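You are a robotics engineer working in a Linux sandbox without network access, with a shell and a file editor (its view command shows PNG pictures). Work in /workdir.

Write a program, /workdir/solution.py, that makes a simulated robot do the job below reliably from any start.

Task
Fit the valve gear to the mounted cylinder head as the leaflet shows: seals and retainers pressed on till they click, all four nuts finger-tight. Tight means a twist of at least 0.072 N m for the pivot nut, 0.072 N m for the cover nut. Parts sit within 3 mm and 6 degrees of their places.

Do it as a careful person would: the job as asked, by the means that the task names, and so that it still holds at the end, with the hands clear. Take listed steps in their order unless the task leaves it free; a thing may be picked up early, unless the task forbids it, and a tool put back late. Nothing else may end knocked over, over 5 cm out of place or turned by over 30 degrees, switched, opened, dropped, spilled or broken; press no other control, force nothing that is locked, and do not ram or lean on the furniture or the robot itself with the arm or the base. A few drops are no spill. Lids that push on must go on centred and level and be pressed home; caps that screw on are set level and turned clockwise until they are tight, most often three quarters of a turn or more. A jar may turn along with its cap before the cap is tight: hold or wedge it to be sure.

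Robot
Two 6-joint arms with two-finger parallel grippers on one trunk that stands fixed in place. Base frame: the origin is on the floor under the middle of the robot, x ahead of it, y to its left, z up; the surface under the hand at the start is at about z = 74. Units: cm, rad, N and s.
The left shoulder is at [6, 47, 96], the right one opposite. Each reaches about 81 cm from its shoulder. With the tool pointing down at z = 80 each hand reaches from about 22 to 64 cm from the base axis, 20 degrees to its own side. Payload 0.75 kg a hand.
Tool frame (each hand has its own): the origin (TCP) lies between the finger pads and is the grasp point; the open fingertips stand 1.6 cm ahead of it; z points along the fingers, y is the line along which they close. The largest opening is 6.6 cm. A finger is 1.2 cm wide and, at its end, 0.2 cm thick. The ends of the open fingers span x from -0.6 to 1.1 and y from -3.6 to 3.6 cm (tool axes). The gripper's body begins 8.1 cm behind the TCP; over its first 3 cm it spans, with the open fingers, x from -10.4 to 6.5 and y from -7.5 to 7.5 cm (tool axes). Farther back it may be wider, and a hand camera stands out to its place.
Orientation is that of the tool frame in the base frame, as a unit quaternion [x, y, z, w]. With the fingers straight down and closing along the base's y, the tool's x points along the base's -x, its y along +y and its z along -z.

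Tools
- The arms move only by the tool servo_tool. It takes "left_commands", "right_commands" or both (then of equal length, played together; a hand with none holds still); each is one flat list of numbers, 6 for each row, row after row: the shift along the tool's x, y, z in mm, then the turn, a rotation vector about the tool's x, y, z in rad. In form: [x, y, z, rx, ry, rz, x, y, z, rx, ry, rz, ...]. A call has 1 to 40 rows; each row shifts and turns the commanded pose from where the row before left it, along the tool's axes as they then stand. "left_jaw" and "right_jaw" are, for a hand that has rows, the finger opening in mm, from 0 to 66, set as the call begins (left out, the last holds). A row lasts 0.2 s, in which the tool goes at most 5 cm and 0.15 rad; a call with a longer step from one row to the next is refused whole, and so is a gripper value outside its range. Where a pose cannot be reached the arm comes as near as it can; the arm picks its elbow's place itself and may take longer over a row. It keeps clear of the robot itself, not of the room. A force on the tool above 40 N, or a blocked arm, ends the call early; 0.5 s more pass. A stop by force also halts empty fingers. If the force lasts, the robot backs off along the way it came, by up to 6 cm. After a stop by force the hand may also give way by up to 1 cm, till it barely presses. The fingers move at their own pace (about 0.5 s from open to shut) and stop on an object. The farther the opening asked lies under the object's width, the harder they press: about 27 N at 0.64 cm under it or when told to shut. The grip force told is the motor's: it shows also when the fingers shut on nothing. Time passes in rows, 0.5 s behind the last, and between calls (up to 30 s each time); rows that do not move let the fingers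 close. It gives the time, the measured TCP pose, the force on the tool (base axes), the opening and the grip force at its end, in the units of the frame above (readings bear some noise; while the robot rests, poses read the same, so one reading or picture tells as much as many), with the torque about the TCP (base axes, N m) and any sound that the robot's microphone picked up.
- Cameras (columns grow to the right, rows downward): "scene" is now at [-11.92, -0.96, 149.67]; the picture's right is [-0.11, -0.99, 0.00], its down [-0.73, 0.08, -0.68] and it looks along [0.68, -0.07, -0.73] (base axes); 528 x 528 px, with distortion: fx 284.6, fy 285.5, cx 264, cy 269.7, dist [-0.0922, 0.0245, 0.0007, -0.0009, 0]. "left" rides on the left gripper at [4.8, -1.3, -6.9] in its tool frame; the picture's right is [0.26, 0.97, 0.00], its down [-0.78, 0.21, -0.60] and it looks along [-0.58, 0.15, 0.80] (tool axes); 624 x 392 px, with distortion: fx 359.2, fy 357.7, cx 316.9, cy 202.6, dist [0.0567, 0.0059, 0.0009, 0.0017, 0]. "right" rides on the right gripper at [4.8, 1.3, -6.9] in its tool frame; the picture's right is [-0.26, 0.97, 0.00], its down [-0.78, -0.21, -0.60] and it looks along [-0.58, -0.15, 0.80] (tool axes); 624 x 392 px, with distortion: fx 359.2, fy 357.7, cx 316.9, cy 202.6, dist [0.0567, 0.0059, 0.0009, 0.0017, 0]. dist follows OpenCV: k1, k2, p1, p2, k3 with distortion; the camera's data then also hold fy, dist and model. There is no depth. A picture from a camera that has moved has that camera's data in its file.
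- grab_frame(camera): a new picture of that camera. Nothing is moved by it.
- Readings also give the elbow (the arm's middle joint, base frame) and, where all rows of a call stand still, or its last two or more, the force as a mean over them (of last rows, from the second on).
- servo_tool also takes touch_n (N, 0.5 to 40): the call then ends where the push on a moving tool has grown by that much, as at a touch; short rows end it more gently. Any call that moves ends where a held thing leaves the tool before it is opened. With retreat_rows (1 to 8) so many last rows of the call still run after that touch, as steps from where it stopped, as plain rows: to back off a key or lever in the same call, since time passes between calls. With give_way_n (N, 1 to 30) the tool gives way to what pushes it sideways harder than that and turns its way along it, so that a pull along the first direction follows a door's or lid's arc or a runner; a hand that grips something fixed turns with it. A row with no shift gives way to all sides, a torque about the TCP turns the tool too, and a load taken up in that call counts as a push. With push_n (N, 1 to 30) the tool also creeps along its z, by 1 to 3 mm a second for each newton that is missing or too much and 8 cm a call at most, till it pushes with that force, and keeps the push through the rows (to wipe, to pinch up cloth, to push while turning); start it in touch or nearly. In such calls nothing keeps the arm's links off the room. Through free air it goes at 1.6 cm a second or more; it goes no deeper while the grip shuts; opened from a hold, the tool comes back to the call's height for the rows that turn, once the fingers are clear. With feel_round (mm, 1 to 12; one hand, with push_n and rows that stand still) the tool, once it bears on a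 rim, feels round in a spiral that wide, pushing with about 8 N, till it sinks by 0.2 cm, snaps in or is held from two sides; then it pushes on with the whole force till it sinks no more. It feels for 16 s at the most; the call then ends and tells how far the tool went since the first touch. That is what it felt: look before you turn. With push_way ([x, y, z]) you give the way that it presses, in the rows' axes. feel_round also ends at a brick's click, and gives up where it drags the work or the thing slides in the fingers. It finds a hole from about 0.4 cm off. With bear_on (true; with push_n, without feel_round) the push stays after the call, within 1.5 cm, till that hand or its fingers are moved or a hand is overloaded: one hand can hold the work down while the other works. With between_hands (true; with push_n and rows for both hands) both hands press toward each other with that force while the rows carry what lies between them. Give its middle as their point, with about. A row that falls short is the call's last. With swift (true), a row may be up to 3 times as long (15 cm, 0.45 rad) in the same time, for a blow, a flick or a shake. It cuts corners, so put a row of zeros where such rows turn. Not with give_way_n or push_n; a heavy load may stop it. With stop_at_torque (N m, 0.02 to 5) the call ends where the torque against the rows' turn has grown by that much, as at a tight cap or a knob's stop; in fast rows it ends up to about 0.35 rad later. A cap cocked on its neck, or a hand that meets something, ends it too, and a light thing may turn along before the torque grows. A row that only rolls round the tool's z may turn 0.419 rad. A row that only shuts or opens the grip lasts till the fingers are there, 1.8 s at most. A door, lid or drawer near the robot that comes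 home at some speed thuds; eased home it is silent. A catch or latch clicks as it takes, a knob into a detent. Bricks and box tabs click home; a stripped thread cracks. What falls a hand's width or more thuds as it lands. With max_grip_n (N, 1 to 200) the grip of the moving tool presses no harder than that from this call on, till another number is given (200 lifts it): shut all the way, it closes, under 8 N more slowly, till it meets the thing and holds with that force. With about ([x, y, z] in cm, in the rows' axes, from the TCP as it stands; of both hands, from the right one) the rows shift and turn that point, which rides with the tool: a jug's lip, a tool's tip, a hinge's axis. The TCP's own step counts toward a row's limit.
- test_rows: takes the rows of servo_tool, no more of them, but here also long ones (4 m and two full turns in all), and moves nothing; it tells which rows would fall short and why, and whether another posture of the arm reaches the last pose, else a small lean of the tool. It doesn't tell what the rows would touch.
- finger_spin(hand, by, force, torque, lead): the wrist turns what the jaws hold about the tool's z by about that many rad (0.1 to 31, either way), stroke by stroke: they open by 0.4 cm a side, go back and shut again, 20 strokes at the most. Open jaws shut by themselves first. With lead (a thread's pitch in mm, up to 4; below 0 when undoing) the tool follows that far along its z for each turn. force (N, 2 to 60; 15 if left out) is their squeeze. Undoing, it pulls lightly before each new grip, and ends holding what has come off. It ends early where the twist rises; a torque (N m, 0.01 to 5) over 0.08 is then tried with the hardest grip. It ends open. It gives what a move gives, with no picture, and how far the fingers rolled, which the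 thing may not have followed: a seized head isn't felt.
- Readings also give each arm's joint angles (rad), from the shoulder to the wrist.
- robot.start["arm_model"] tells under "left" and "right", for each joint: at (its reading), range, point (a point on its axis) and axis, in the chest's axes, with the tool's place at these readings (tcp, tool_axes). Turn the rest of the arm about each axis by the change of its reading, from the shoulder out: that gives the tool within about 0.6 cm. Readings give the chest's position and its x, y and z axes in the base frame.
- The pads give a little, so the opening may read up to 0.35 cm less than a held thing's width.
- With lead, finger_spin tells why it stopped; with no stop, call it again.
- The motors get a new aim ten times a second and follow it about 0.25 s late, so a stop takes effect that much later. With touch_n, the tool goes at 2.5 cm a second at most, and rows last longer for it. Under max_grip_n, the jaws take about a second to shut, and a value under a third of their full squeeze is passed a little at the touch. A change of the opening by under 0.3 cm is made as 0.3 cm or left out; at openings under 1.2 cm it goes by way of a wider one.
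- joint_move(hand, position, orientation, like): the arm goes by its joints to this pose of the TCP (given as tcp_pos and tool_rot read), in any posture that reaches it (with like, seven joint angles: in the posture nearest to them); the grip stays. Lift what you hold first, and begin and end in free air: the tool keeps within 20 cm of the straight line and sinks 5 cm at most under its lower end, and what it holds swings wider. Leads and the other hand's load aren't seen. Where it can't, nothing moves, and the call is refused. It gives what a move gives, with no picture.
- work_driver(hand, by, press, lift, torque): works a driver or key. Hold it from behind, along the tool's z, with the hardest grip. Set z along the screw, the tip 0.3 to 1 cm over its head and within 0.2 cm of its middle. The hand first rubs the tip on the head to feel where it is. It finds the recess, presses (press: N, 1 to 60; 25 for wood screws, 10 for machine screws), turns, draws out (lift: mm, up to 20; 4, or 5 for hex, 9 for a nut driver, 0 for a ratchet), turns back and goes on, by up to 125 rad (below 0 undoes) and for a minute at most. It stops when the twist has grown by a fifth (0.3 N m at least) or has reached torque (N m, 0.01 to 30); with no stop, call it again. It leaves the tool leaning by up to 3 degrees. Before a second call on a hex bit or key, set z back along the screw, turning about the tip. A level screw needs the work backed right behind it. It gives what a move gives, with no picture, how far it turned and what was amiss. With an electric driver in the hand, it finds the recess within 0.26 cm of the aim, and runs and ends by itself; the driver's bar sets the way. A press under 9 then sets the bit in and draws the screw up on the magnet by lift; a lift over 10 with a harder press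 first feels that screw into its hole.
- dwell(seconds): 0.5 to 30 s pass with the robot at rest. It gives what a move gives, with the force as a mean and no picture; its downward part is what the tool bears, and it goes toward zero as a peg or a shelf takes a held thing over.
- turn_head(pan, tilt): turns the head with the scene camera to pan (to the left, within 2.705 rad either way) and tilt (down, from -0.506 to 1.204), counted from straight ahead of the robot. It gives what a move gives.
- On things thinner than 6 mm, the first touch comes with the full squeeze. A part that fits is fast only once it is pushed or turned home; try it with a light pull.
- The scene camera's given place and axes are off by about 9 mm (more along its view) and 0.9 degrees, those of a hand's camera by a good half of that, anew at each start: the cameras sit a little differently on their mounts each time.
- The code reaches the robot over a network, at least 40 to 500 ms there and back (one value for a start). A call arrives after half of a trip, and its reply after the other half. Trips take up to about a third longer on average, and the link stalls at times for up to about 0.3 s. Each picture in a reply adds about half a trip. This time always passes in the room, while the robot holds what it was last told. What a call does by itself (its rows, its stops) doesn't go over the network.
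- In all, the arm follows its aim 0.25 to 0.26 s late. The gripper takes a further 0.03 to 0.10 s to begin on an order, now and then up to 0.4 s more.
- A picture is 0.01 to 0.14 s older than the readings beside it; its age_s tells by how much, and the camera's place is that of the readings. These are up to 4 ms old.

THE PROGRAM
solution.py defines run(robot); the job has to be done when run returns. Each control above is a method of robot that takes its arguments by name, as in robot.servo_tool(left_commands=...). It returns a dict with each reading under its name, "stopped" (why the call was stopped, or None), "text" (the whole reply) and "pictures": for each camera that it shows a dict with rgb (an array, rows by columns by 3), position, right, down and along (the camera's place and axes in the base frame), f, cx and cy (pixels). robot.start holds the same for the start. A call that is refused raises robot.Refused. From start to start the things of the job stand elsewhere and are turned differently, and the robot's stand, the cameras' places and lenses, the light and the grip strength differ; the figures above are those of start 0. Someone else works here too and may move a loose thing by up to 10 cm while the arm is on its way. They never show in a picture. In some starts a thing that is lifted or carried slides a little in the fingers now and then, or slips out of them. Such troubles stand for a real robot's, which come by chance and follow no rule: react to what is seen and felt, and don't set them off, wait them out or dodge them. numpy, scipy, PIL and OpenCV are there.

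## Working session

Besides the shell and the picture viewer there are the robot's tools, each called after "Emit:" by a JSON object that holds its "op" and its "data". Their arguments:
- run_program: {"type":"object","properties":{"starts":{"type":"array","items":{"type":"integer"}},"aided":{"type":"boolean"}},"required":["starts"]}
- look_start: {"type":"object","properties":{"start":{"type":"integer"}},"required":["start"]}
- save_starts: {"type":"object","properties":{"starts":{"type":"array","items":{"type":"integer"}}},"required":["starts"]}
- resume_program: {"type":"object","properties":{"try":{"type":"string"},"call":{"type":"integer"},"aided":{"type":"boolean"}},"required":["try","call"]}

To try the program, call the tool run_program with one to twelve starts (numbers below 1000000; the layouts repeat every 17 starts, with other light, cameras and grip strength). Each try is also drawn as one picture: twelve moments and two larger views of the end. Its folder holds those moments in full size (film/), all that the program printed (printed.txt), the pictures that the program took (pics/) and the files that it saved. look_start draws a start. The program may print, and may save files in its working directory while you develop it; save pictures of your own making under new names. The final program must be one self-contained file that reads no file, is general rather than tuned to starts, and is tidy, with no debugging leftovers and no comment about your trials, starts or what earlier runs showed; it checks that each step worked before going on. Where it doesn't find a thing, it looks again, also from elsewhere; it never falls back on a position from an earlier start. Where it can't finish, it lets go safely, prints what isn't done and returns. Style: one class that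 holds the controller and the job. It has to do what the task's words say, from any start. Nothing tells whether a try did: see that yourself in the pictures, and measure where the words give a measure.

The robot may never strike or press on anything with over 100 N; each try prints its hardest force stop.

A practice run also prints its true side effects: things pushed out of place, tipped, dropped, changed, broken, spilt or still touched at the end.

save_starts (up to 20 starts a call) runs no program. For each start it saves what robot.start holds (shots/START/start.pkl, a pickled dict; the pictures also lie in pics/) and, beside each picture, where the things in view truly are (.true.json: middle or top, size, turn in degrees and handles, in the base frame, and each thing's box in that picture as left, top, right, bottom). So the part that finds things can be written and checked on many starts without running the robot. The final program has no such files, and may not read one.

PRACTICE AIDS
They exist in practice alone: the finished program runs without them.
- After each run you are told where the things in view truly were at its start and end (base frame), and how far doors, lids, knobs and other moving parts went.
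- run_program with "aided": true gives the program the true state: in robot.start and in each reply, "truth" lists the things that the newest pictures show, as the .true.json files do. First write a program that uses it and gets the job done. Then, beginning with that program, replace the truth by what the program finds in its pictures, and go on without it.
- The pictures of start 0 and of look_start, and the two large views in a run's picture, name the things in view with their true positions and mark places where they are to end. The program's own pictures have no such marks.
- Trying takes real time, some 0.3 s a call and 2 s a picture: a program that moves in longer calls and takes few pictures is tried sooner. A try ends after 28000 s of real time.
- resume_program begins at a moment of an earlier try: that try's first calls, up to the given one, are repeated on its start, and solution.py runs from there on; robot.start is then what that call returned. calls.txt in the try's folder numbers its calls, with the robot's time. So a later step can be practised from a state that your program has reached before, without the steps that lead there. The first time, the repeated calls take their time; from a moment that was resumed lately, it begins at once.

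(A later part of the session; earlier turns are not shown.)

Emit:
{"op": "run_program", "data": {"starts": [133,134,135,139,140,141,142,145,146,148,149,155], "aided": true}}

```text
start 133: the program ran to its end; ended at 2945 s after 1310 calls; force stops 0; side effects: none; picture: runs/055_start133/film.png
truly, at the start (base frame, cm): valve spring middle [29.4, 8.1, 75.5], turned 132.0 degrees; push rod middle [40.5, 6.0, 79.8], turned -90.0 degrees; rocker arm middle [34.2, -20.8, 74.5], turned -120.0 degrees; valve spring middle [48.1, -7.9, 75.5], turned 53.0 degrees; push rod middle [40.5, 2.0, 79.8], turned -90.0 degrees; rocker arm middle [49.2, -26.6, 74.5], turned -96.0 degrees; guide plate middle [34.9, -31.8, 74.8], turned -104.0 degrees; cork gasket middle [56.3, -41.3, 74.6], turned -87.0 degrees; rocker cover middle [55.0, 6.9, 77.5], turned 168.0 degrees; stem seal middle [35.2, -1.4, 74.4], turned -1.0 degrees; stem seal middle [62.2, -3.0, 74.4], turned 153.0 degrees; spring retainer middle [35.5, -8.0, 74.4], turned 168.0 degrees; spring retainer middle [32.8, -40.9, 74.4], turned 66.0 degrees; pivot nut middle [41.8, -21.9, 74.6], turned -177.0 degrees; cover nut middle [59.0, -28.9, 74.5], turned 122.0 degrees; cover nut middle [58.7, -6.9, 74.5], turned -1.0 degrees
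truly, at the end (base frame, cm): rocker cover middle [50.2, -18.0, 87.1], turned -90.0 degrees; cover nut middle [50.1, -12.3, 89.6], turned 59.0 degrees; steel plate middle [37.5, 48.5, 74.9], turned -90.0 degrees; steel plate middle [37.5, 35.0, 74.9], turned -90.0 degrees; bronze bush middle [38.5, 25.0, 74.6], turned -90.0 degrees; thrust washer middle [45.5, 25.0, 74.9], turned -90.0 degrees; orange banded socket middle [31.3, -70.5, 75.5], turned -90.0 degrees; clutch basket middle [53.5, 48.5, 75.7], turned -90.0 degrees; clutch hub middle [53.5, 33.8, 76.1], turned -90.0 degrees; pink banded socket middle [36.7, -73.3, 75.5], turned -90.0 degrees
ASKEW 0
a pose is out of reach; trying again
a pose is out of reach; trying again
the cover nut lies otherwise than it seemed from afar; trying again
the valve gear is fitted

start 134: the program ran to its end; ended at 3127 s after 1411 calls; force stops 0; side effects: none; picture: runs/055_start134/film.png
truly, at the start (base frame, cm): valve spring middle [43.8, 36.5, 75.5], turned 99.0 degrees; push rod middle [40.5, 46.0, 79.8], turned -90.0 degrees; rocker arm middle [34.6, 32.9, 74.5], turned 141.0 degrees; valve spring middle [37.9, -2.1, 75.5], turned 116.0 degrees; push rod middle [40.5, 42.0, 79.8], turned -90.0 degrees; rocker arm middle [31.8, 23.1, 74.5], turned 15.0 degrees; guide plate middle [45.7, -10.7, 74.8], turned -171.0 degrees; cork gasket middle [52.9, 1.0, 74.9], turned -90.0 degrees; rocker cover middle [58.1, 50.9, 77.5], turned -116.0 degrees; stem seal middle [39.1, 9.6, 74.4], turned -145.0 degrees; stem seal middle [34.2, 39.6, 74.4], turned 158.0 degrees; spring retainer middle [29.6, 10.5, 74.4], turned 154.0 degrees; spring retainer middle [43.7, 11.1, 74.4], turned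 57.0 degrees; pivot nut middle [41.1, 27.1, 74.6], turned -132.0 degrees; pivot nut middle [49.2, 12.4, 74.6], turned -179.0 degrees; cover nut middle [32.4, 49.5, 74.5], turned 85.0 degrees
truly, at the end (base frame, cm): rocker cover middle [50.1, 22.1, 87.1], turned -90.0 degrees; cover nut middle [50.1, 16.3, 89.6], turned 60.0 degrees; black banded socket middle [31.3, -41.7, 75.5], turned -90.0 degrees; green banded socket middle [31.3, -36.1, 75.5], turned -90.0 degrees; white banded socket middle [36.7, -44.5, 75.5], turned -90.0 degrees; yellow banded socket middle [36.7, -38.9, 75.5], turned -90.0 degrees; orange banded socket middle [31.3, -30.5, 75.5], turned -90.0 degrees; pink banded socket middle [36.7, -33.3, 75.5], turned -90.0 degrees; bronze bush middle [38.5, 65.0, 74.6], turned -90.0 degrees; call-out tray middle [54.5, -42.0, 75.4], turned -90.0 degrees
ASKEW 11
the fingers missed the gasket; trying again
the fingers missed the gasket; trying again
the cover nut lies otherwise than it seemed from afar; trying again
the valve gear is fitted

start 135: the program ran to its end; ended at 3800 s after 1683 calls; force stops 0; side effects: none; picture: runs/055_start135/film.png
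truly, at the start (base frame, cm): valve spring middle [41.9, 0.5, 75.5], turned -28.0 degrees; push rod middle [45.5, 21.0, 79.8], turned -90.0 degrees; rocker arm middle [38.3, 10.9, 74.5], turned 111.0 degrees; valve spring middle [42.9, -7.1, 75.5], turned -98.0 degrees; push rod middle [45.5, 17.0, 79.8], turned -90.0 degrees; rocker arm middle [51.6, 8.1, 74.5], turned 87.0 degrees; guide plate middle [37.5, -18.2, 74.8], turned -120.0 degrees; cork gasket middle [58.1, -25.2, 74.6], turned -92.0 degrees; rocker cover middle [59.3, 17.0, 77.5], turned 13.0 degrees; stem seal middle [40.7, 28.5, 74.4], turned -76.0 degrees; stem seal middle [48.3, -7.8, 74.4], turned -90.0 degrees; spring retainer middle [40.8, -38.7, 74.4], turned 116.0 degrees; spring retainer middle [31.6, -8.6, 74.4], turned 114.0 degrees; pivot nut middle [35.2, 2.1, 74.6], turned 70.0 degrees; pivot nut middle [49.8, 28.9, 74.6], turned -113.0 degrees; cover nut middle [44.0, -20.8, 74.5], turned -101.0 degrees
truly, at the end (base frame, cm): cork gasket middle [55.0, -3.0, 83.5], turned -90.0 degrees; rocker cover middle [55.1, -3.0, 87.1], turned -90.0 degrees; cover nut middle [55.1, 2.7, 89.6], turned 45.0 degrees; orange banded socket middle [36.3, -55.5, 75.5], turned -90.0 degrees; steel plate middle [42.5, 50.0, 74.9], turned -90.0 degrees; bronze bush middle [43.5, 40.0, 74.6], turned -90.0 degrees; green banded socket middle [36.3, -61.1, 75.5], turned -90.0 degrees; pink banded socket middle [41.7, -58.3, 75.5], turned -90.0 degrees; black banded socket middle [36.3, -66.7, 75.5], turned -90.0 degrees; yellow banded socket middle [41.7, -63.9, 75.5], turned -90.0 degrees; thrust washer middle [50.5, 40.0, 74.9], turned -90.0 degrees; steel plate middle [42.5, 63.5, 74.9], turned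 -90.0 degrees; white banded socket middle [41.7, -69.5, 75.5], turned -90.0 degrees
ASKEW 0
no hand can take the plate; trying again
no hand can take the plate; trying again
the plate is no longer where it was; trying again
no hand can take the plate; trying again
no hand can take the plate; trying again
no hand can take the plate; trying again
no hand can take the plate; trying again
no hand can take the plate; trying again
no hand can take the plate; trying again
no hand can take the plate; trying again
no hand can take the plate; trying again
no hand can take the plate; trying again
the valve gear is fitted

start 139: the program ran to its end; ended at 3188 s after 1664 calls; force stops 0; side effects: none; picture: runs/055_start139/film.png
truly, at the start (base frame, cm): valve spring middle [42.1, 21.5, 75.5], turned 133.0 degrees; push rod middle [45.5, 31.0, 79.8], turned -90.0 degrees; rocker arm middle [42.9, -8.7, 74.5], turned -100.0 degrees; valve spring middle [50.3, 24.3, 75.5], turned 180.0 degrees; push rod middle [45.5, 27.0, 79.8], turned -90.0 degrees; rocker arm middle [34.6, -14.0, 74.5], turned 160.0 degrees; guide plate middle [45.1, -17.8, 74.8], turned -97.0 degrees; cork gasket middle [57.9, -8.9, 74.6], turned -88.0 degrees; rocker cover middle [60.5, 37.1, 77.5], turned 82.0 degrees; stem seal middle [62.9, 21.1, 74.4], turned -48.0 degrees; stem seal middle [37.0, -0.1, 74.4], turned -59.0 degrees; spring retainer middle [45.1, -3.5, 74.4], turned -38.0 degrees; spring retainer middle [34.9, 4.9, 74.4], turned -174.0 degrees; pivot nut middle [53.4, 16.1, 74.6], turned -165.0 degrees; pivot nut middle [35.4, -21.7, 74.6], turned 163.0 degrees; cover nut middle [58.6, 21.1, 74.5], turned -6.0 degrees
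truly, at the end (base frame, cm): rocker cover middle [55.1, 7.0, 87.1], turned -90.0 degrees; cover nut middle [55.1, 1.3, 89.6], turned -102.0 degrees; orange banded socket middle [36.3, -45.5, 75.5], turned -90.0 degrees; green banded socket middle [36.3, -51.1, 75.5], turned -90.0 degrees; pink banded socket middle [41.7, -48.3, 75.5], turned -90.0 degrees; black banded socket middle [36.3, -56.7, 75.5], turned -90.0 degrees; yellow banded socket middle [41.7, -53.9, 75.5], turned -90.0 degrees; bronze bush middle [43.5, 50.0, 74.6], turned -90.0 degrees; white banded socket middle [41.7, -59.5, 75.5], turned -90.0 degrees; steel plate middle [42.5, 60.0, 74.9], turned -90.0 degrees; thrust washer middle [50.5, 50.0, 74.9], turned -90.0 degrees
ASKEW 11
the fingers missed the rocker; trying again
the gasket does not go on; trying again
the gasket does not go on; trying again
the valve gear is fitted

start 140: the program ran to its end; ended at 3120 s after 1429 calls; force stops 1, the hardest at 40 N; side effects: none; picture: runs/055_start140/film.png
truly, at the start (base frame, cm): valve spring middle [31.4, 24.4, 75.5], turned 92.0 degrees; push rod middle [40.5, 31.0, 79.8], turned -90.0 degrees; rocker arm middle [28.6, 1.9, 74.5], turned 4.0 degrees; valve spring middle [47.2, 16.1, 75.5], turned -112.0 degrees; push rod middle [40.5, 27.0, 79.8], turned -90.0 degrees; rocker arm middle [44.4, -7.0, 74.5], turned -13.0 degrees; guide plate middle [39.8, 0.5, 74.8], turned -10.0 degrees; cork gasket middle [56.0, -9.4, 74.6], turned -88.0 degrees; rocker cover middle [57.7, 36.1, 77.5], turned -26.0 degrees; stem seal middle [32.3, 28.9, 74.4], turned 76.0 degrees; stem seal middle [39.3, -23.4, 74.4], turned -28.0 degrees; spring retainer middle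 [38.6, 14.7, 74.4], turned -39.0 degrees; pivot nut middle [61.2, 17.7, 74.6], turned 8.0 degrees; pivot nut middle [38.1, 22.3, 74.6], turned -36.0 degrees; cover nut middle [37.6, -17.5, 74.5], turned -139.0 degrees
truly, at the end (base frame, cm): rocker cover middle [50.0, 7.1, 87.1], turned -90.0 degrees; cover nut middle [50.1, 1.3, 89.6], turned 111.0 degrees; orange banded socket middle [31.3, -45.5, 75.5], turned -90.0 degrees; green banded socket middle [31.3, -51.1, 75.5], turned -90.0 degrees; pink banded socket middle [36.7, -48.3, 75.5], turned -90.0 degrees; black banded socket middle [31.3, -56.7, 75.5], turned -90.0 degrees; yellow banded socket middle [36.7, -53.9, 75.5], turned -90.0 degrees; bronze bush middle [38.5, 50.0, 74.6], turned -90.0 degrees; white banded socket middle [36.7, -59.5, 75.5], turned -90.0 degrees; thrust washer middle [45.5, 50.0, 74.9], turned -90.0 degrees; steel plate middle [37.5, 60.0, 74.9], turned -90.0 degrees; call-out tray middle [54.5, -57.0, 75.4], turned -90.0 degrees; clutch hub middle [53.5, 58.8, 76.1], turned -90.0 degrees
ASKEW 0
the rocker is no longer where it was; trying again
the gasket does not show between the fingers; trying again
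a pose is out of reach; trying again
the valve gear is fitted

start 141: the program ran to its end; ended at 2533 s after 1159 calls; force stops 0; side effects: none; picture: runs/055_start141/film.png
truly, at the start (base frame, cm): valve spring middle [36.0, -7.3, 75.5], turned -175.0 degrees; push rod middle [35.5, 16.0, 79.8], turned -90.0 degrees; rocker arm middle [30.0, -2.5, 74.5], turned -83.0 degrees; valve spring middle [33.2, -17.7, 75.5], turned -102.0 degrees; push rod middle [35.5, 12.0, 79.8], turned -90.0 degrees; rocker arm middle [38.0, -39.2, 74.5], turned 59.0 degrees; guide plate middle [34.8, -25.9, 74.8], turned 20.0 degrees; cork gasket middle [54.2, -30.1, 74.6], turned -79.0 degrees; rocker cover middle [51.0, 21.9, 77.5], turned 98.0 degrees; stem seal middle [55.9, -17.9, 74.4], turned 151.0 degrees; stem seal middle [42.0, 3.8, 74.4], turned 114.0 degrees; spring retainer middle [42.5, -17.4, 74.4], turned 98.0 degrees; spring retainer middle [40.8, 10.6, 74.4], turned 61.0 degrees; pivot nut middle [37.6, -0.5, 74.6], turned -116.0 degrees; pivot nut middle [47.7, 1.5, 74.6], turned -92.0 degrees; cover nut middle [30.4, -8.6, 74.5], turned -5.0 degrees
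truly, at the end (base frame, cm): rocker cover middle [45.0, -8.1, 87.1], turned -90.0 degrees; cover nut middle [45.1, -13.7, 89.6], turned 40.0 degrees; cover nut middle [45.1, -2.3, 89.6], turned 34.0 degrees; steel plate middle [32.5, 45.0, 74.9], turned -90.0 degrees; bronze bush middle [33.5, 35.0, 74.6], turned -90.0 degrees; steel plate middle [32.5, 58.5, 74.9], turned -90.0 degrees; orange banded socket middle [26.3, -60.5, 75.5], turned -90.0 degrees; thrust washer middle [40.5, 35.0, 74.9], turned -90.0 degrees; pink banded socket middle [31.7, -63.3, 75.5], turned -90.0 degrees; green banded socket middle [26.3, -66.1, 75.5], turned -90.0 degrees; clutch hub middle [48.5, 43.8, 76.1], turned -90.0 degrees; yellow banded socket middle [31.7, -68.9, 75.5], turned -90.0 degrees; clutch basket middle [48.5, 58.5, 75.7], turned -90.0 degrees; black banded socket middle [26.3, -71.7, 75.5], turned -90.0 degrees; white banded socket middle [31.7, -74.5, 75.5], turned -90.0 degrees
ASKEW 0
the gasket lies otherwise than it seemed from afar; trying again
the valve gear is fitted

start 142: the program ran to its end; ended at 2318 s after 1072 calls; force stops 0; side effects: none; picture: runs/055_start142/film.png
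truly, at the start (base frame, cm): valve spring middle [52.9, 32.7, 75.5], turned 33.0 degrees; push rod middle [40.5, 46.0, 79.8], turned -90.0 degrees; rocker arm middle [31.2, 27.2, 74.5], turned -151.0 degrees; valve spring middle [30.6, 37.2, 75.5], turned -74.0 degrees; push rod middle [40.5, 42.0, 79.8], turned -90.0 degrees; rocker arm middle [47.3, -10.3, 74.5], turned -139.0 degrees; guide plate middle [38.4, -9.5, 74.8], turned -88.0 degrees; cork gasket middle [58.1, 0.6, 74.7], turned -92.0 degrees; rocker cover middle [56.7, 52.5, 77.5], turned -77.0 degrees; stem seal middle [45.1, 2.9, 74.4], turned 141.0 degrees; stem seal middle [46.5, 8.7, 74.4], turned -151.0 degrees; spring retainer middle [41.0, 23.2, 74.4], turned -93.0 degrees; spring retainer middle [35.7, 13.3, 74.4], turned -30.0 degrees; pivot nut middle [53.6, 41.3, 74.6], turned -61.0 degrees; cover nut middle [59.4, 38.0, 74.5], turned 18.0 degrees; cover nut middle [62.0, 30.7, 74.5], turned 111.0 degrees
truly, at the end (base frame, cm): rocker cover middle [50.0, 22.0, 87.1], turned -90.0 degrees; cover nut middle [50.1, 27.7, 89.6], turned 8.0 degrees; cover nut middle [50.1, 16.3, 89.6], turned 130.0 degrees; black banded socket middle [31.3, -41.7, 75.5], turned -90.0 degrees; green banded socket middle [31.3, -36.1, 75.5], turned -90.0 degrees; white banded socket middle [36.7, -44.5, 75.5], turned -90.0 degrees; yellow banded socket middle [36.7, -38.9, 75.5], turned -90.0 degrees; orange banded socket middle [31.3, -30.5, 75.5], turned -90.0 degrees; pink banded socket middle [36.7, -33.3, 75.5], turned -90.0 degrees; call-out tray middle [54.5, -42.0, 75.4], turned -90.0 degrees; bronze bush middle [38.5, 65.0, 74.6], turned -90.0 degrees; thrust washer middle [45.5, 65.0, 74.9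], turned -90.0 degrees
ASKEW 0
the seal is no longer where it was; trying again
the gasket lies otherwise than it seemed from afar; trying again
the gasket lies otherwise than it seemed from afar; trying again
the valve gear is fitted

start 145: the program ran to its end; ended at 3122 s after 1656 calls; force stops 0; side effects: none; picture: runs/055_start145/film.png
truly, at the start (base frame, cm): valve spring middle [58.4, 25.1, 75.5], turned -152.0 degrees; push rod middle [45.5, 21.0, 79.8], turned -90.0 degrees; rocker arm middle [47.4, -18.1, 74.5], turned -61.0 degrees; valve spring middle [46.5, -6.0, 75.5], turned 61.0 degrees; push rod middle [45.5, 17.0, 79.8], turned -90.0 degrees; rocker arm middle [35.4, -18.6, 74.5], turned -147.0 degrees; guide plate middle [47.1, -37.1, 74.8], turned 7.0 degrees; cork gasket middle [58.6, -20.7, 74.6], turned -95.0 degrees; rocker cover middle [62.2, 10.9, 77.5], turned 21.0 degrees; stem seal middle [62.2, 20.9, 74.4], turned 103.0 degrees; stem seal middle [42.0, 4.2, 74.4], turned -93.0 degrees; spring retainer middle [57.5, 31.7, 74.4], turned -67.0 degrees; spring retainer middle [49.8, -26.1, 74.4], turned 98.0 degrees; pivot nut middle [67.6, -17.2, 74.6], turned -28.0 degrees; pivot nut middle [46.4, -13.1, 74.6], turned -161.0 degrees; cover nut middle [39.0, 13.5, 74.5], turned 66.0 degrees
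truly, at the end (base frame, cm): rocker cover middle [55.1, -3.0, 87.1], turned -90.0 degrees; cover nut middle [55.1, 2.7, 89.6], turned -74.0 degrees; cover nut middle [55.1, -8.7, 89.6], turned 39.0 degrees; orange banded socket middle [36.3, -55.5, 75.5], turned -90.0 degrees; steel plate middle [42.5, 50.0, 74.9], turned -90.0 degrees; bronze bush middle [43.5, 40.0, 74.6], turned -90.0 degrees; green banded socket middle [36.3, -61.1, 75.5], turned -90.0 degrees; pink banded socket middle [41.7, -58.3, 75.5], turned -90.0 degrees; black banded socket middle [36.3, -66.7, 75.5], turned -90.0 degrees; thrust washer middle [50.5, 40.0, 74.9], turned -90.0 degrees; yellow banded socket middle [41.7, -63.9, 75.5], turned -90.0 degrees; steel plate middle [42.5, 63.5, 74.9], turned -90.0 degrees; white banded socket middle [41.7, -69.5, 75.5], turned -90.0 degrees
ASKEW 11
the rocker is no longer where it was; trying again
the fingers keep missing the pivot nut; trying again
the valve gear is fitted

start 146: the program ran to its end; ended at 3603 s after 1777 calls; force stops 3, the hardest at 42 N; side effects: none; picture: runs/055_start146/film.png
truly, at the start (base frame, cm): valve spring middle [37.7, -5.7, 75.5], turned 37.0 degrees; push rod middle [45.5, 16.0, 79.8], turned -90.0 degrees; rocker arm middle [39.2, 4.8, 74.5], turned 101.0 degrees; valve spring middle [49.0, -17.4, 75.5], turned 57.0 degrees; push rod middle [45.5, 12.0, 79.8], turned -90.0 degrees; rocker arm middle [38.1, -31.8, 74.5], turned 106.0 degrees; guide plate middle [51.2, -42.0, 74.8], turned -106.0 degrees; cork gasket middle [58.3, -27.9, 74.9], turned -91.0 degrees; rocker cover middle [64.4, 15.8, 77.5], turned -7.0 degrees; stem seal middle [41.4, -1.0, 74.4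], turned -6.0 degrees; stem seal middle [51.1, 3.8, 74.4], turned -166.0 degrees; spring retainer middle [41.7, -21.1, 74.4], turned -85.0 degrees; spring retainer middle [49.9, -24.2, 74.4], turned -87.0 degrees; pivot nut middle [54.1, 13.7, 74.6], turned 7.0 degrees; pivot nut middle [50.5, -30.9, 74.6], turned -28.0 degrees; cover nut middle [41.1, 22.2, 74.5], turned -3.0 degrees
truly, at the end (base frame, cm): cork gasket middle [55.2, -8.0, 83.5], turned -90.0 degrees; rocker cover middle [55.1, -8.0, 87.1], turned -90.0 degrees; cover nut middle [55.1, -2.3, 89.6], turned 140.0 degrees; steel plate middle [42.5, 45.0, 74.9], turned -90.0 degrees; orange banded socket middle [36.3, -60.5, 75.5], turned -90.0 degrees; bronze bush middle [43.5, 35.0, 74.6], turned -90.0 degrees; steel plate middle [42.5, 58.5, 74.9], turned -90.0 degrees; green banded socket middle [36.3, -66.1, 75.5], turned -90.0 degrees; pink banded socket middle [41.7, -63.3, 75.5], turned -90.0 degrees; thrust washer middle [50.5, 35.0, 74.9], turned -90.0 degrees; yellow banded socket middle [41.7, -68.9, 75.5], turned -90.0 degrees; black banded socket middle [36.3, -71.7, 75.5], turned -90.0 degrees
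ASKEW 0
the plate has left the fingers; trying again
the fingers keep missing the pivot nut; trying again
the fingers keep missing the pivot nut; trying again
the fingers keep missing the pivot nut; trying again
the cover has left the fingers; trying again
the valve gear is fitted

start 148: the program ran to its end; ended at 2507 s after 1223 calls; force stops 1, the hardest at 40 N; side effects: none; picture: runs/055_start148/film.png
truly, at the start (base frame, cm): valve spring middle [44.8, 32.6, 75.5], turned 176.0 degrees; push rod middle [35.5, 26.0, 79.8], turned -90.0 degrees; rocker arm middle [27.3, -19.2, 74.5], turned -78.0 degrees; valve spring middle [33.4, -5.1, 75.5], turned 73.0 degrees; push rod middle [35.5, 22.0, 79.8], turned -90.0 degrees; rocker arm middle [32.6, 9.6, 74.5], turned 161.0 degrees; guide plate middle [39.5, -31.6, 74.8], turned 19.0 degrees; cork gasket middle [48.1, -18.8, 74.9], turned -94.0 degrees; rocker cover middle [53.1, 17.1, 77.5], turned 85.0 degrees; stem seal middle [43.4, 26.2, 74.4], turned 132.0 degrees; stem seal middle [34.1, -20.9, 74.4], turned 147.0 degrees; spring retainer middle [27.0, -11.9, 74.4], turned 138.0 degrees; spring retainer middle [33.9, 1.8, 74.4], turned -38.0 degrees; pivot nut middle [25.5, 27.3, 74.6], turned -61.0 degrees; cover nut middle [43.8, 19.5, 74.5], turned 121.0 degrees; cover nut middle [35.6, 16.9, 74.5], turned -124.0 degrees
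truly, at the end (base frame, cm): rocker cover middle [45.1, 2.0, 87.1], turned -90.0 degrees; cover nut middle [45.1, -3.7, 89.6], turned 130.0 degrees; orange banded socket middle [26.3, -50.5, 75.5], turned -90.0 degrees; pink banded socket middle [31.7, -53.3, 75.5], turned -90.0 degrees; green banded socket middle [26.3, -56.1, 75.5], turned -90.0 degrees; bronze bush middle [33.5, 45.0, 74.6], turned -90.0 degrees; yellow banded socket middle [31.7, -58.9, 75.5], turned -90.0 degrees; steel plate middle [32.5, 55.0, 74.9], turned -90.0 degrees; thrust washer middle [40.5, 45.0, 74.9], turned -90.0 degrees; black banded socket middle [26.3, -61.7, 75.5], turned -90.0 degrees; white banded socket middle [31.7, -64.5, 75.5], turned -90.0 degrees; clutch hub middle [48.5, 53.8, 76.1], turned -90.0 degrees; call-out tray middle [49.5, -62.0, 75.4], turned -90.0 degrees; steel plate middle [32.5, 68.5, 74.9], turned -90.0 degrees
ASKEW 0
the pivot nut has left the fingers; trying again
the gasket does not go on; trying again
the valve gear is fitted

start 149: the program ran to its end; ended at 2530 s after 1295 calls; force stops 0; side effects: none; picture: runs/055_start149/film.png
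truly, at the start (base frame, cm): valve spring middle [36.3, 4.8, 75.5], turned -177.0 degrees; push rod middle [40.5, 31.0, 79.8], turned -90.0 degrees; rocker arm middle [62.6, -16.7, 74.5], turned 6.0 degrees; valve spring middle [49.5, -1.7, 75.5], turned -79.0 degrees; push rod middle [40.5, 27.0, 79.8], turned -90.0 degrees; rocker arm middle [37.4, -27.8, 74.5], turned 175.0 degrees; guide plate middle [33.8, -6.0, 74.8], turned -93.0 degrees; cork gasket middle [53.5, -12.4, 74.9], turned -92.0 degrees; rocker cover middle [55.2, 21.6, 77.5], turned -173.0 degrees; stem seal middle [54.3, -2.6, 74.4], turned -68.0 degrees; spring retainer middle [40.1, -1.5, 74.4], turned -5.0 degrees; spring retainer middle [35.7, 10.8, 74.4], turned 2.0 degrees; pivot nut middle [34.6, 29.3, 74.6], turned 127.0 degrees; cover nut middle [41.4, -5.7, 74.5], turned 28.0 degrees; cover nut middle [45.5, -18.0, 74.5], turned 176.0 degrees; bronze bush middle [38.5, 50.0, 74.6], turned -90.0 degrees
truly, at the end (base frame, cm): rocker cover middle [50.1, 7.1, 87.1], turned -90.0 degrees; cover nut middle [50.1, 1.3, 89.6], turned 65.0 degrees; orange banded socket middle [31.3, -45.5, 75.5], turned -90.0 degrees; green banded socket middle [31.3, -51.1, 75.5], turned -90.0 degrees; pink banded socket middle [36.7, -48.3, 75.5], turned -90.0 degrees; yellow banded socket middle [36.7, -53.9, 75.5], turned -90.0 degrees; black banded socket middle [31.3, -56.7, 75.5], turned -90.0 degrees; bronze bush middle [38.5, 50.0, 74.6], turned -90.0 degrees; white banded socket middle [36.7, -59.5, 75.5], turned -90.0 degrees; steel plate middle [37.5, 60.0, 74.9], turned -90.0 degrees; thrust washer middle [45.5, 50.0, 74.9], turned -90.0 degrees; call-out tray middle [54.5, -57.0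, 75.4], turned -90.0 degrees; clutch hub middle [53.5, 58.8, 76.1], turned -90.0 degrees
ASKEW 11
the valve gear is fitted

start 155: the program ran to its end; ended at 3390 s after 1612 calls; force stops 0; side effects: none; picture: runs/055_start155/film.png
truly, at the start (base frame, cm): valve spring middle [42.4, 9.1, 75.5], turned -89.0 degrees; push rod middle [45.5, 26.0, 79.8], turned -90.0 degrees; rocker arm middle [37.8, 4.5, 74.5], turned -4.0 degrees; valve spring middle [41.9, -7.3, 75.5], turned 105.0 degrees; push rod middle [45.5, 22.0, 79.8], turned -90.0 degrees; rocker arm middle [51.4, -30.6, 74.5], turned -79.0 degrees; guide plate middle [41.8, -31.5, 74.8], turned 102.0 degrees; cork gasket middle [57.5, -20.3, 74.8], turned -90.0 degrees; rocker cover middle [55.1, 30.9, 77.5], turned 113.0 degrees; stem seal middle [44.3, 14.4, 74.4], turned -127.0 degrees; stem seal middle [45.9, -23.6, 74.4], turned -63.0 degrees; spring retainer middle [45.8, -17.7, 74.4], turned 3.0 degrees; spring retainer middle [50.0, 16.3, 74.4], turned -53.0 degrees; pivot nut middle [34.0, 22.8, 74.6], turned -113.0 degrees; pivot nut middle [55.4, 14.8, 74.6], turned -173.0 degrees; cover nut middle [48.1, -5.7, 74.5], turned 26.0 degrees
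truly, at the end (base frame, cm): cork gasket middle [55.1, 2.1, 83.5], turned -90.0 degrees; rocker cover middle [55.1, 2.0, 87.1], turned -90.0 degrees; cover nut middle [55.1, -3.7, 89.6], turned 38.0 degrees; cover nut middle [55.1, 7.7, 89.6], turned 137.0 degrees; orange banded socket middle [36.3, -50.5, 75.5], turned -90.0 degrees; green banded socket middle [36.3, -56.1, 75.5], turned -90.0 degrees; bronze bush middle [43.5, 45.0, 74.6], turned -90.0 degrees; pink banded socket middle [41.7, -53.3, 75.5], turned -90.0 degrees; steel plate middle [42.5, 55.0, 74.9], turned -90.0 degrees; black banded socket middle [36.3, -61.7, 75.5], turned -90.0 degrees; yellow banded socket middle [41.7, -58.9, 75.5], turned -90.0 degrees; thrust washer middle [50.5, 45.0, 74.9], turned -90.0 degrees; white banded socket middle [41.7, -64.5, 75.5], turned -90.0 degrees; steel plate middle [42.5, 68.5, 74.9], turned -90.0 degrees
ASKEW 0
the gasket lies otherwise than it seemed from afar; trying again
the cover has left the fingers; trying again
the cover nut has left the fingers; trying again
the valve gear is fitted
```

```bash
cd /workdir; for r in runs/055_start*; do echo "== $r"; grep -E "DONE|STRAIGHTEN" $r/log.txt | sed -e 's/ #[0-9]*//' -e 's/DONE //' -e 's/TRUE //' | awk '{printf "%s | ", $0} END {print ""}' | sed 's/  */ /g' | cut -c1-1500; done
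```

```text
== runs/055_start133
308 seal [-2.2 2.2 8.9] yaw 42 tilt 0 | 391 seal [-2.2 -2.2 8.9] yaw -169 tilt 0 | 452 spring [-2.2 2.1 8.4] yaw 146 tilt 0 | 495 spring [-2.2 -2.3 8.4] yaw -172 tilt 0 | 535 retainer [-2.2 2.2 11.1] yaw -140 tilt 0 | 590 retainer [-2.2 -2.2 11.1] yaw 169 tilt 0 | 636 plate [0.49 0. 9.4 ] yaw 0 tilt 0 | 1347 rod [2.8 2.1 1.6] yaw 59 tilt 0 | 1439 rod [ 2.8 -2.3 1.6] yaw 63 tilt 0 | 1475 rocker [ 0.5 2.2 12.1] yaw -1 tilt 0 | 1508 rocker [ 0.5 -2.2 12.1] yaw 0 tilt 0 | 1820 pivot nut [ 0.5 2.2 13.1] yaw -7 tilt 0 | 2119 pivot nut [ 0.5 -2.2 13. ] yaw -152 tilt 0 | 2197 gasket [0.1 0. 9.4] yaw -179 tilt 0 | 2287 cover [0.2 0. 9.6] yaw 0 tilt 0 | 2654 cover nut [ 0.1 5.7 15.1] yaw 59 tilt 0 | 2941 cover nut [ 0.1 -5.7 15.1] yaw -20 tilt 0 | 
== runs/055_start134
241 seal [-2.2 2.2 8.9] yaw 107 tilt 0 | 299 seal [-2.2 -2.2 8.9] yaw 106 tilt 0 | 345 spring [-2.3 2.2 8.4] yaw -12 tilt 0 | 388 spring [-2.2 -2.2 8.4] yaw -124 tilt 0 | 434 retainer [-2.2 2.2 11.1] yaw -112 tilt 0 | 485 retainer [-2.2 -2.2 11.1] yaw -126 tilt 0 | 573 plate [0.49 0. 9.4 ] yaw 0 tilt 0 | 1347 rod [3. 2.1 1.6] yaw 11 tilt 0 | 1529 rod [ 3. -2.2 1.6] yaw 26 tilt 0 | 1570 rocker [ 0.4 2.2 12.1] yaw 0 tilt 0 | 1606 rocker [ 0.4 -2.2 12.1] yaw -1 tilt 0 | 1909 STRAIGHTEN left 0 101 [ 0.4 2.3 12.1] yaw 0 tilt 0 TRUE [ 0.5 2.2 13.1] yaw 165 tilt 0 | 1929 pivot nut [ 0.5 2.2 13.1] yaw 167 tilt 0 | 2252 STRAIGHTEN left 0 79 [ 0.4 -2.1 12.1] yaw 0 tilt 0 TRUE [ 0.5 -2.2 13.1] yaw 105 tilt 0 | 2281 pivot nut [ 0.5 -2.2 13.1] yaw 104 tilt 0 | 2430 gasket [ 0.1 -0.1 9.4] yaw 1 tilt 0 | 2483 cover [0.1 0.1 9.6] yaw 0 tilt 0 | 2798 cover nut [ 15.7 -10. 0. ] yaw 40 tilt 0 | 3122 cover nut [ 0.1 -5.7 15.1] yaw 59 tilt 0 | 
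== runs/055_start135
324 seal [-2.2 2.2 8.9] yaw 139 tilt 0 | 400 seal [-2.2 -2.2 8.9] yaw 29 tilt 0 | 454 spring [-2.2 2.1 8.4] yaw 11 tilt 0 | 505 spring [-2.2 -2.2 8.4] yaw -59 tilt 0 | 566 retainer [-2.2 2.2 11.1] yaw 43 tilt 0 | 614 retainer [-2.2 -2.2 11.1] yaw 58 tilt 0 | 1102 plate [0.49 0. 9.4 ] yaw 0 tilt 0 | 1188 rod [2.8 2.3 1.6] yaw 127 tilt 0 | 1276 rod [ 2.8 -2.1 1.6] yaw -98 tilt 0 | 1384 rocker [ 0.4 2.2 12.1] yaw 0 tilt 0 | 1462 rocker [ 0.5 -2.2 12.1] yaw 0 tilt 0 | 1968 pivot nut [ 0.5 2.2 13.1] yaw -133 tilt 0 | 2494 STRAIGHTEN right 25 90 [ 0.5 -2.2 12.1] yaw -4 tilt 1 TRUE [ 0.5 -2.2 13. ] yaw 4 tilt 0 | 2569 STRAIGHTEN right 25 90 [ 0.5 -2.2 12.1] yaw -2 tilt 1 TRUE [ 0.5 -2.2 13. ] yaw 2 tilt 0 | 2646 pivot nut [ 0.5 -2.2 13. ] yaw -1 tilt 0 | 2724 gasket [0. 0. 9.4] yaw 0 tilt 0 | 2855 cover [0.1 0. 9.6] yaw 0 tilt 0 | 3327 cover nut [ 0.1 5.7 15.1] yaw 45 tilt 0 | 3794 cover nut [ 0.1 -5.7 15.1] yaw -148 tilt 0 | 
== runs/055_start139
340 seal [-2.2 2.2 8.9] yaw 19 tilt 0 | 390 seal [-2.2 -2.2 8.9] yaw 23 tilt 0 | 438 spring [-2.2 2.2 8.4] yaw 86 tilt 0 | 476 spring [-2.2 -2.2 8.4] yaw 101 tilt 0 | 522 retainer [-2.2 2.2 11.1] yaw 125 tilt 0 | 573 retainer [-2.2 -2.2 11.1] yaw 21 tilt 0 | 662 plate [0.49 0. 9.4 ] yaw 0 tilt 0 | 766 rod [2.9 2.3 1.6] yaw 170 tilt 1 | 873 rod [ 3. -2.1 1.6] yaw 124 tilt 0 | 1003 rocker [ 0.5 2.2 12.1] yaw -1 tilt 1 | 1082 rocker [ 0.5 -2.2 12.1] yaw 1 tilt 0 | 1568 STRAIGHTEN left 15 -79 [ 0.5 2.3 12.1] yaw -1 tilt 1 TRUE [ 0.5 2.2 13. ] yaw -94 tilt 0 | 1590 pivot nut [ 0.5 2.2 13. ] yaw -91 tilt 0 | 2063 STRAIGHTEN left 25 -101 [ 0.5 -2.1 12.1] yaw 1 tilt 1 TRUE [ 0.5 -2.2 13. ] yaw 163 tilt 0 | 2083 pivot nut [ 0.5 -2.2 13. ] yaw 164 tilt 0 | 2327 gasket [0.1 0.1 9.4] yaw 1 tilt 0 | 2414 cover [0.1 0. 9.6] yaw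 0 tilt 0 | 2732 cover nut [ 0.1 5.7 15.1] yaw 17 tilt 0 | 3182 cover nut [ 0.1 -5.7 15.1] yaw -102 tilt 0 | 
== runs/055_start140
309 seal [-7.2 2.2 8.9] yaw 87 tilt 0 | 372 seal [-7.2 -2.2 8.9] yaw -91 tilt 0 | 414 spring [-7.2 2.2 8.4] yaw 59 tilt 0 | 515 spring [-7.2 -2.2 8.4] yaw 49 tilt 0 | 561 retainer [-7.2 2.2 11.1] yaw 52 tilt 0 | 837 retainer [-7.2 -2.2 11.1] yaw -89 tilt 0 | 900 plate [-4.51 0. 9.4 ] yaw 0 tilt 0 | 985 rod [-2.2 2.2 1.6] yaw -145 tilt 0 | 1094 rod [-2.1 -2.2 1.6] yaw 149 tilt 0 | 1133 rocker [-4.6 2.2 12.1] yaw 1 tilt 0 | 1226 rocker [-4.6 -2.1 12.1] yaw 0 tilt 0 | 1564 pivot nut [-4.5 2.2 13. ] yaw -161 tilt 0 | 1948 STRAIGHTEN left 10 -90 [-4.5 -2.2 12.1] yaw 7 tilt 1 TRUE [-4.5 -2.2 13. ] yaw 20 tilt 0 | 2013 STRAIGHTEN left 10 -90 [-4.5 -2.2 12.1] yaw 6 tilt 1 TRUE [-4.5 -2.2 13. ] yaw 16 tilt 0 | 2077 pivot nut [-4.5 -2.2 13. ] yaw 14 tilt 0 | 2335 gasket [-4.9 0. 9.4] yaw 0 tilt 0 | 2383 cover [-5. 0.1 9.6] yaw 0 tilt 0 | 2689 cover nut [-4.9 5.7 15.1] yaw -34 tilt 0 | 3115 cover nut [-4.9 -5.7 15.1] yaw 111 tilt 0 | 
== runs/055_start141
272 seal [-2.2 2.2 8.9] yaw -71 tilt 0 | 329 seal [-2.2 -2.2 8.9] yaw -162 tilt 0 | 366 spring [-2.2 2.2 8.4] yaw -74 tilt 0 | 406 spring [-2.2 -2.2 8.4] yaw 97 tilt 0 | 483 retainer [-2.2 2.2 11.1] yaw -72 tilt 0 | 539 retainer [-2.2 -2.2 11.1] yaw 28 tilt 0 | 590 plate [0.49 0. 9.4 ] yaw 0 tilt 0 | 685 rod [2.8 2.1 1.6] yaw 17 tilt 0 | 784 rod [ 2.9 -2.2 1.6] yaw 62 tilt 0 | 818 rocker [ 0.4 2.2 12.1] yaw 0 tilt 0 | 858 rocker [ 0.4 -2.2 12.1] yaw -3 tilt 0 | 1184 STRAIGHTEN right 0 90 [ 0.5 2.2 12.1] yaw 2 tilt 1 TRUE [ 0.5 2.2 13. ] yaw -114 tilt 0 | 1245 pivot nut [ 0.5 2.2 13. ] yaw -117 tilt 0 | 1549 pivot nut [ 0.5 -2.2 13. ] yaw -95 tilt 0 | 1636 gasket [0.2 0. 9.4] yaw 0 tilt 0 | 1944 cover [0.1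 0. 9.6] yaw 0 tilt 0 | 2229 cover nut [ 0.1 5.7 15.1] yaw 34 tilt 0 | 2528 cover nut [ 0.1 -5.7 15.1] yaw 40 tilt 0 | 
== runs/055_start142
287 seal [-2.2 2.2 8.9] yaw -149 tilt 0 | 332 seal [-2.2 -2.2 8.9] yaw -103 tilt 0 | 378 spring [-2.2 2.2 8.4] yaw -148 tilt 0 | 431 spring [-2.2 -2.1 8.4] yaw -173 tilt 0 | 491 retainer [-2.2 2.2 11.1] yaw 7 tilt 0 | 552 retainer [-2.2 -2.2 11.1] yaw -70 tilt 0 | 602 plate [0.39 0. 9.4 ] yaw 0 tilt 0 | 699 rod [2.9 2.2 1.6] yaw -100 tilt 0 | 800 rod [ 2.8 -2.1 1.6] yaw -88 tilt 0 | 852 rocker [ 0.4 2.2 12.1] yaw 0 tilt 0 | 894 rocker [ 0.5 -2.2 12.1] yaw 0 tilt 0 | 1200 pivot nut [ 0.5 2.2 13.1] yaw -16 tilt 0 | 1527 pivot nut [ 0.5 -2.2 13. ] yaw -95 tilt 0 | 1617 gasket [0. 0.1 9.4] yaw 0 tilt 0 | 1666 cover [0. 0. 9.6] yaw 0 tilt 0 | 1997 cover nut [ 0.1 5.7 15.1] yaw 8 tilt 0 | 2314 cover nut [ 0.1 -5.7 15.1] yaw 130 tilt 0 | 
== runs/055_start145
280 seal [-2.2 2.2 8.9] yaw -160 tilt 0 | 352 seal [-2.2 -2.2 8.9] yaw 16 tilt 0 | 405 spring [-2.2 2.2 8.4] yaw 1 tilt 0 | 449 spring [-2.2 -2.2 8.4] yaw 144 tilt 0 | 496 retainer [-2.2 2.2 11.1] yaw -107 tilt 0 | 548 retainer [-2.2 -2.2 11.1] yaw -2 tilt 0 | 594 plate [0.49 0. 9.4 ] yaw 0 tilt 0 | 684 rod [2.9 2.3 1.6] yaw 121 tilt 0 | 788 rod [ 2.9 -2.1 1.6] yaw -74 tilt 0 | 855 rocker [ 0.5 2.2 12.1] yaw 0 tilt 0 | 893 rocker [ 0.5 -2.2 12.1] yaw 1 tilt 0 | 1312 STRAIGHTEN right 40 -79 [ 0.5 2.3 12.1] yaw 0 tilt 0 TRUE [ 0.5 2.2 13.1] yaw 174 tilt 0 | 1336 pivot nut [ 0.5 2.2 13.1] yaw 176 tilt 0 | 1993 STRAIGHTEN right 25 -101 [ 0.5 -2.2 12.1] yaw -5 tilt 1 TRUE [ 0.5 -2.2 13. ] yaw -32 tilt 0 | 2020 pivot nut [ 0.5 -2.2 13. ] yaw -31 tilt 0 | 2142 gasket [0. 0. 9.4] yaw 0 tilt 0 | 2253 cover [0. 0. 9.6] yaw 0 tilt 0 | 2685 cover nut [ 0.1 5.7 15.1] yaw -74 tilt 0 | 3118 cover nut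 [ 0.1 -5.7 15.1] yaw 39 tilt 0 | 
== runs/055_start146
295 seal [-2.2 2.2 8.9] yaw -29 tilt 0 | 405 seal [-2.2 -2.2 9. ] yaw 56 tilt 0 | 451 spring [-2.2 2.2 8.4] yaw -125 tilt 0 | 511 spring [-2.2 -2.2 8.4] yaw 108 tilt 0 | 558 retainer [-2.2 2.2 11.1] yaw 125 tilt 0 | 604 retainer [-2.2 -2.2 11.1] yaw 3 tilt 0 | 693 plate [0.49 0. 9.4 ] yaw 0 tilt 0 | 795 rod [2.8 2.2 1.6] yaw -37 tilt 0 | 897 rod [ 2.9 -2.1 1.6] yaw -49 tilt 0 | 995 rocker [ 0.4 2.2 12.1] yaw -1 tilt 0 | 1037 rocker [ 0.4 -2.2 12.1] yaw 0 tilt 0 | 1535 pivot nut [ 0.5 2.2 13.1] yaw 31 tilt 0 | 2370 STRAIGHTEN right 10 -90 [ 0.5 -2.2 12.1] yaw 7 tilt 1 TRUE [ 0.5 -2.2 13. ] yaw 57 tilt 0 | 2442 STRAIGHTEN right 10 -90 [ 0.5 -2.2 12.1] yaw 6 tilt 1 TRUE [ 0.5 -2.2 13. ] yaw 54 tilt 0 | 2518 pivot nut [ 0.5 -2.2 13. ] yaw 51 tilt 0 | 2614 gasket [0.2 0. 9.4] yaw 0 tilt 0 | 2744 cover [ 0. -0.1 9.6] yaw 0 tilt 0 | 3219 cover nut [ 0.1 5.7 15.1] yaw 137 tilt 0 | 3597 cover nut [ 0.1 -5.7 15.1] yaw -64 tilt 0 | 
== runs/055_start148
323 seal [-2.2 2.2 8.9] yaw 23 tilt 0 | 413 seal [-2.2 -2.2 8.9] yaw 58 tilt 0 | 461 spring [-2.2 2.2 8.4] yaw 90 tilt 0 | 518 spring [-2.2 -2.2 8.4] yaw -146 tilt 0 | 568 retainer [-2.2 2.2 11.1] yaw 63 tilt 0 | 621 retainer [-2.2 -2.2 11.1] yaw 19 tilt 0 | 671 plate [0.49 0. 9.4 ] yaw 0 tilt 0 | 764 rod [2.9 2.2 1.6] yaw 111 tilt 0 | 851 rod [ 3. -2.2 1.6] yaw 112 tilt 0 | 894 rocker [ 0.5 2.2 12.1] yaw -2 tilt 0 | 976 rocker [ 0.5 -2.2 12.1] yaw 0 tilt 0 | 1268 pivot nut [ 0.5 2.2 13. ] yaw 58 tilt 0 | 1586 pivot nut [ 0.5 -2.2 13. ] yaw -82 tilt 0 | 1765 gasket [0.1 0.1 9.4] yaw 180 tilt 0 | 1864 cover [0.1 0. 9.6] yaw 0 tilt 0 | 2174 cover nut [ 0.1 5.7 15.1] yaw -50 tilt 0 | 2501 cover nut [ 0.1 -5.7 15.1] yaw 130 tilt 0 | 
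== runs/055_start149
287 seal [-2.2 2.2 8.9] yaw 69 tilt 0 | 356 seal [-2.2 -2.2 8.9] yaw -3 tilt 0 | 396 spring [-2.2 2.2 8.4] yaw 131 tilt 0 | 446 spring [-2.2 -2.2 8.4] yaw -51 tilt 0 | 502 retainer [-2.2 2.2 11.1] yaw 162 tilt 0 | 541 retainer [-2.2 -2.2 11.1] yaw 85 tilt 0 | 590 plate [0.49 0. 9.4 ] yaw 0 tilt 0 | 674 rod [2.9 2.2 1.6] yaw -161 tilt 0 | 765 rod [ 2.8 -2.1 1.6] yaw 107 tilt 0 | 841 rocker [ 0.5 2.2 12.1] yaw 0 tilt 0 | 914 rocker [ 0.5 -2.2 12.1] yaw -1 tilt 1 | 1218 STRAIGHTEN left 0 -79 [ 0.5 2.2 12.1] yaw -3 tilt 1 TRUE [ 0.5 2.2 13. ] yaw -57 tilt 0 | 1235 pivot nut [ 0.5 2.2 13. ] yaw -55 tilt 0 | 1639 STRAIGHTEN left 10 -101 [ 0.5 -2.2 12.1] yaw 0 tilt 1 TRUE [ 0.5 -2.2 13. ] yaw 43 tilt 0 | 1660 pivot nut [ 0.5 -2.2 13. ] yaw 44 tilt 0 | 1730 gasket [0.1 0.1 9.4] yaw 0 tilt 0 | 1792 cover [0.1 0.1 9.6] yaw 0 tilt 0 | 2079 cover nut [ 0.1 5.7 15.1] yaw -12 tilt 0 | 2525 cover nut [ 0.1 -5.7 15.1] yaw 65 tilt 0 | 
== runs/055_start155
342 seal [-2.2 2.2 8.9] yaw -157 tilt 0 | 411 seal [-2.2 -2.2 8.9] yaw -113 tilt 0 | 479 spring [-2.2 2.2 8.4] yaw -103 tilt 0 | 530 spring [-2.2 -2.2 8.4] yaw -72 tilt 0 | 598 retainer [-2.2 2.2 11.1] yaw 178 tilt 0 | 656 retainer [-2.2 -2.2 11.1] yaw -78 tilt 0 | 755 plate [0.49 0. 9.4 ] yaw 0 tilt 0 | 862 rod [2.8 2.2 1.6] yaw 173 tilt 0 | 948 rod [ 2.8 -2.1 1.6] yaw 124 tilt 0 | 1014 rocker [ 0.5 2.2 12.1] yaw 0 tilt 0 | 1081 rocker [ 0.5 -2.2 12.1] yaw -1 tilt 0 | 1681 pivot nut [ 0.5 2.2 13. ] yaw 102 tilt 0 | 2169 pivot nut [ 0.5 -2.2 13. ] yaw 161 tilt 0 | 2355 gasket [0.1 0.1 9.4] yaw 0 tilt 0 | 2476 cover [0.1 0. 9.6] yaw 0 tilt 0 | 2918 cover nut [ 0.1 5.7 15.1] yaw 136 tilt 0 | 3384 cover nut [ 0.1 -5.7 15.1] yaw 38 tilt 0 | 
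```

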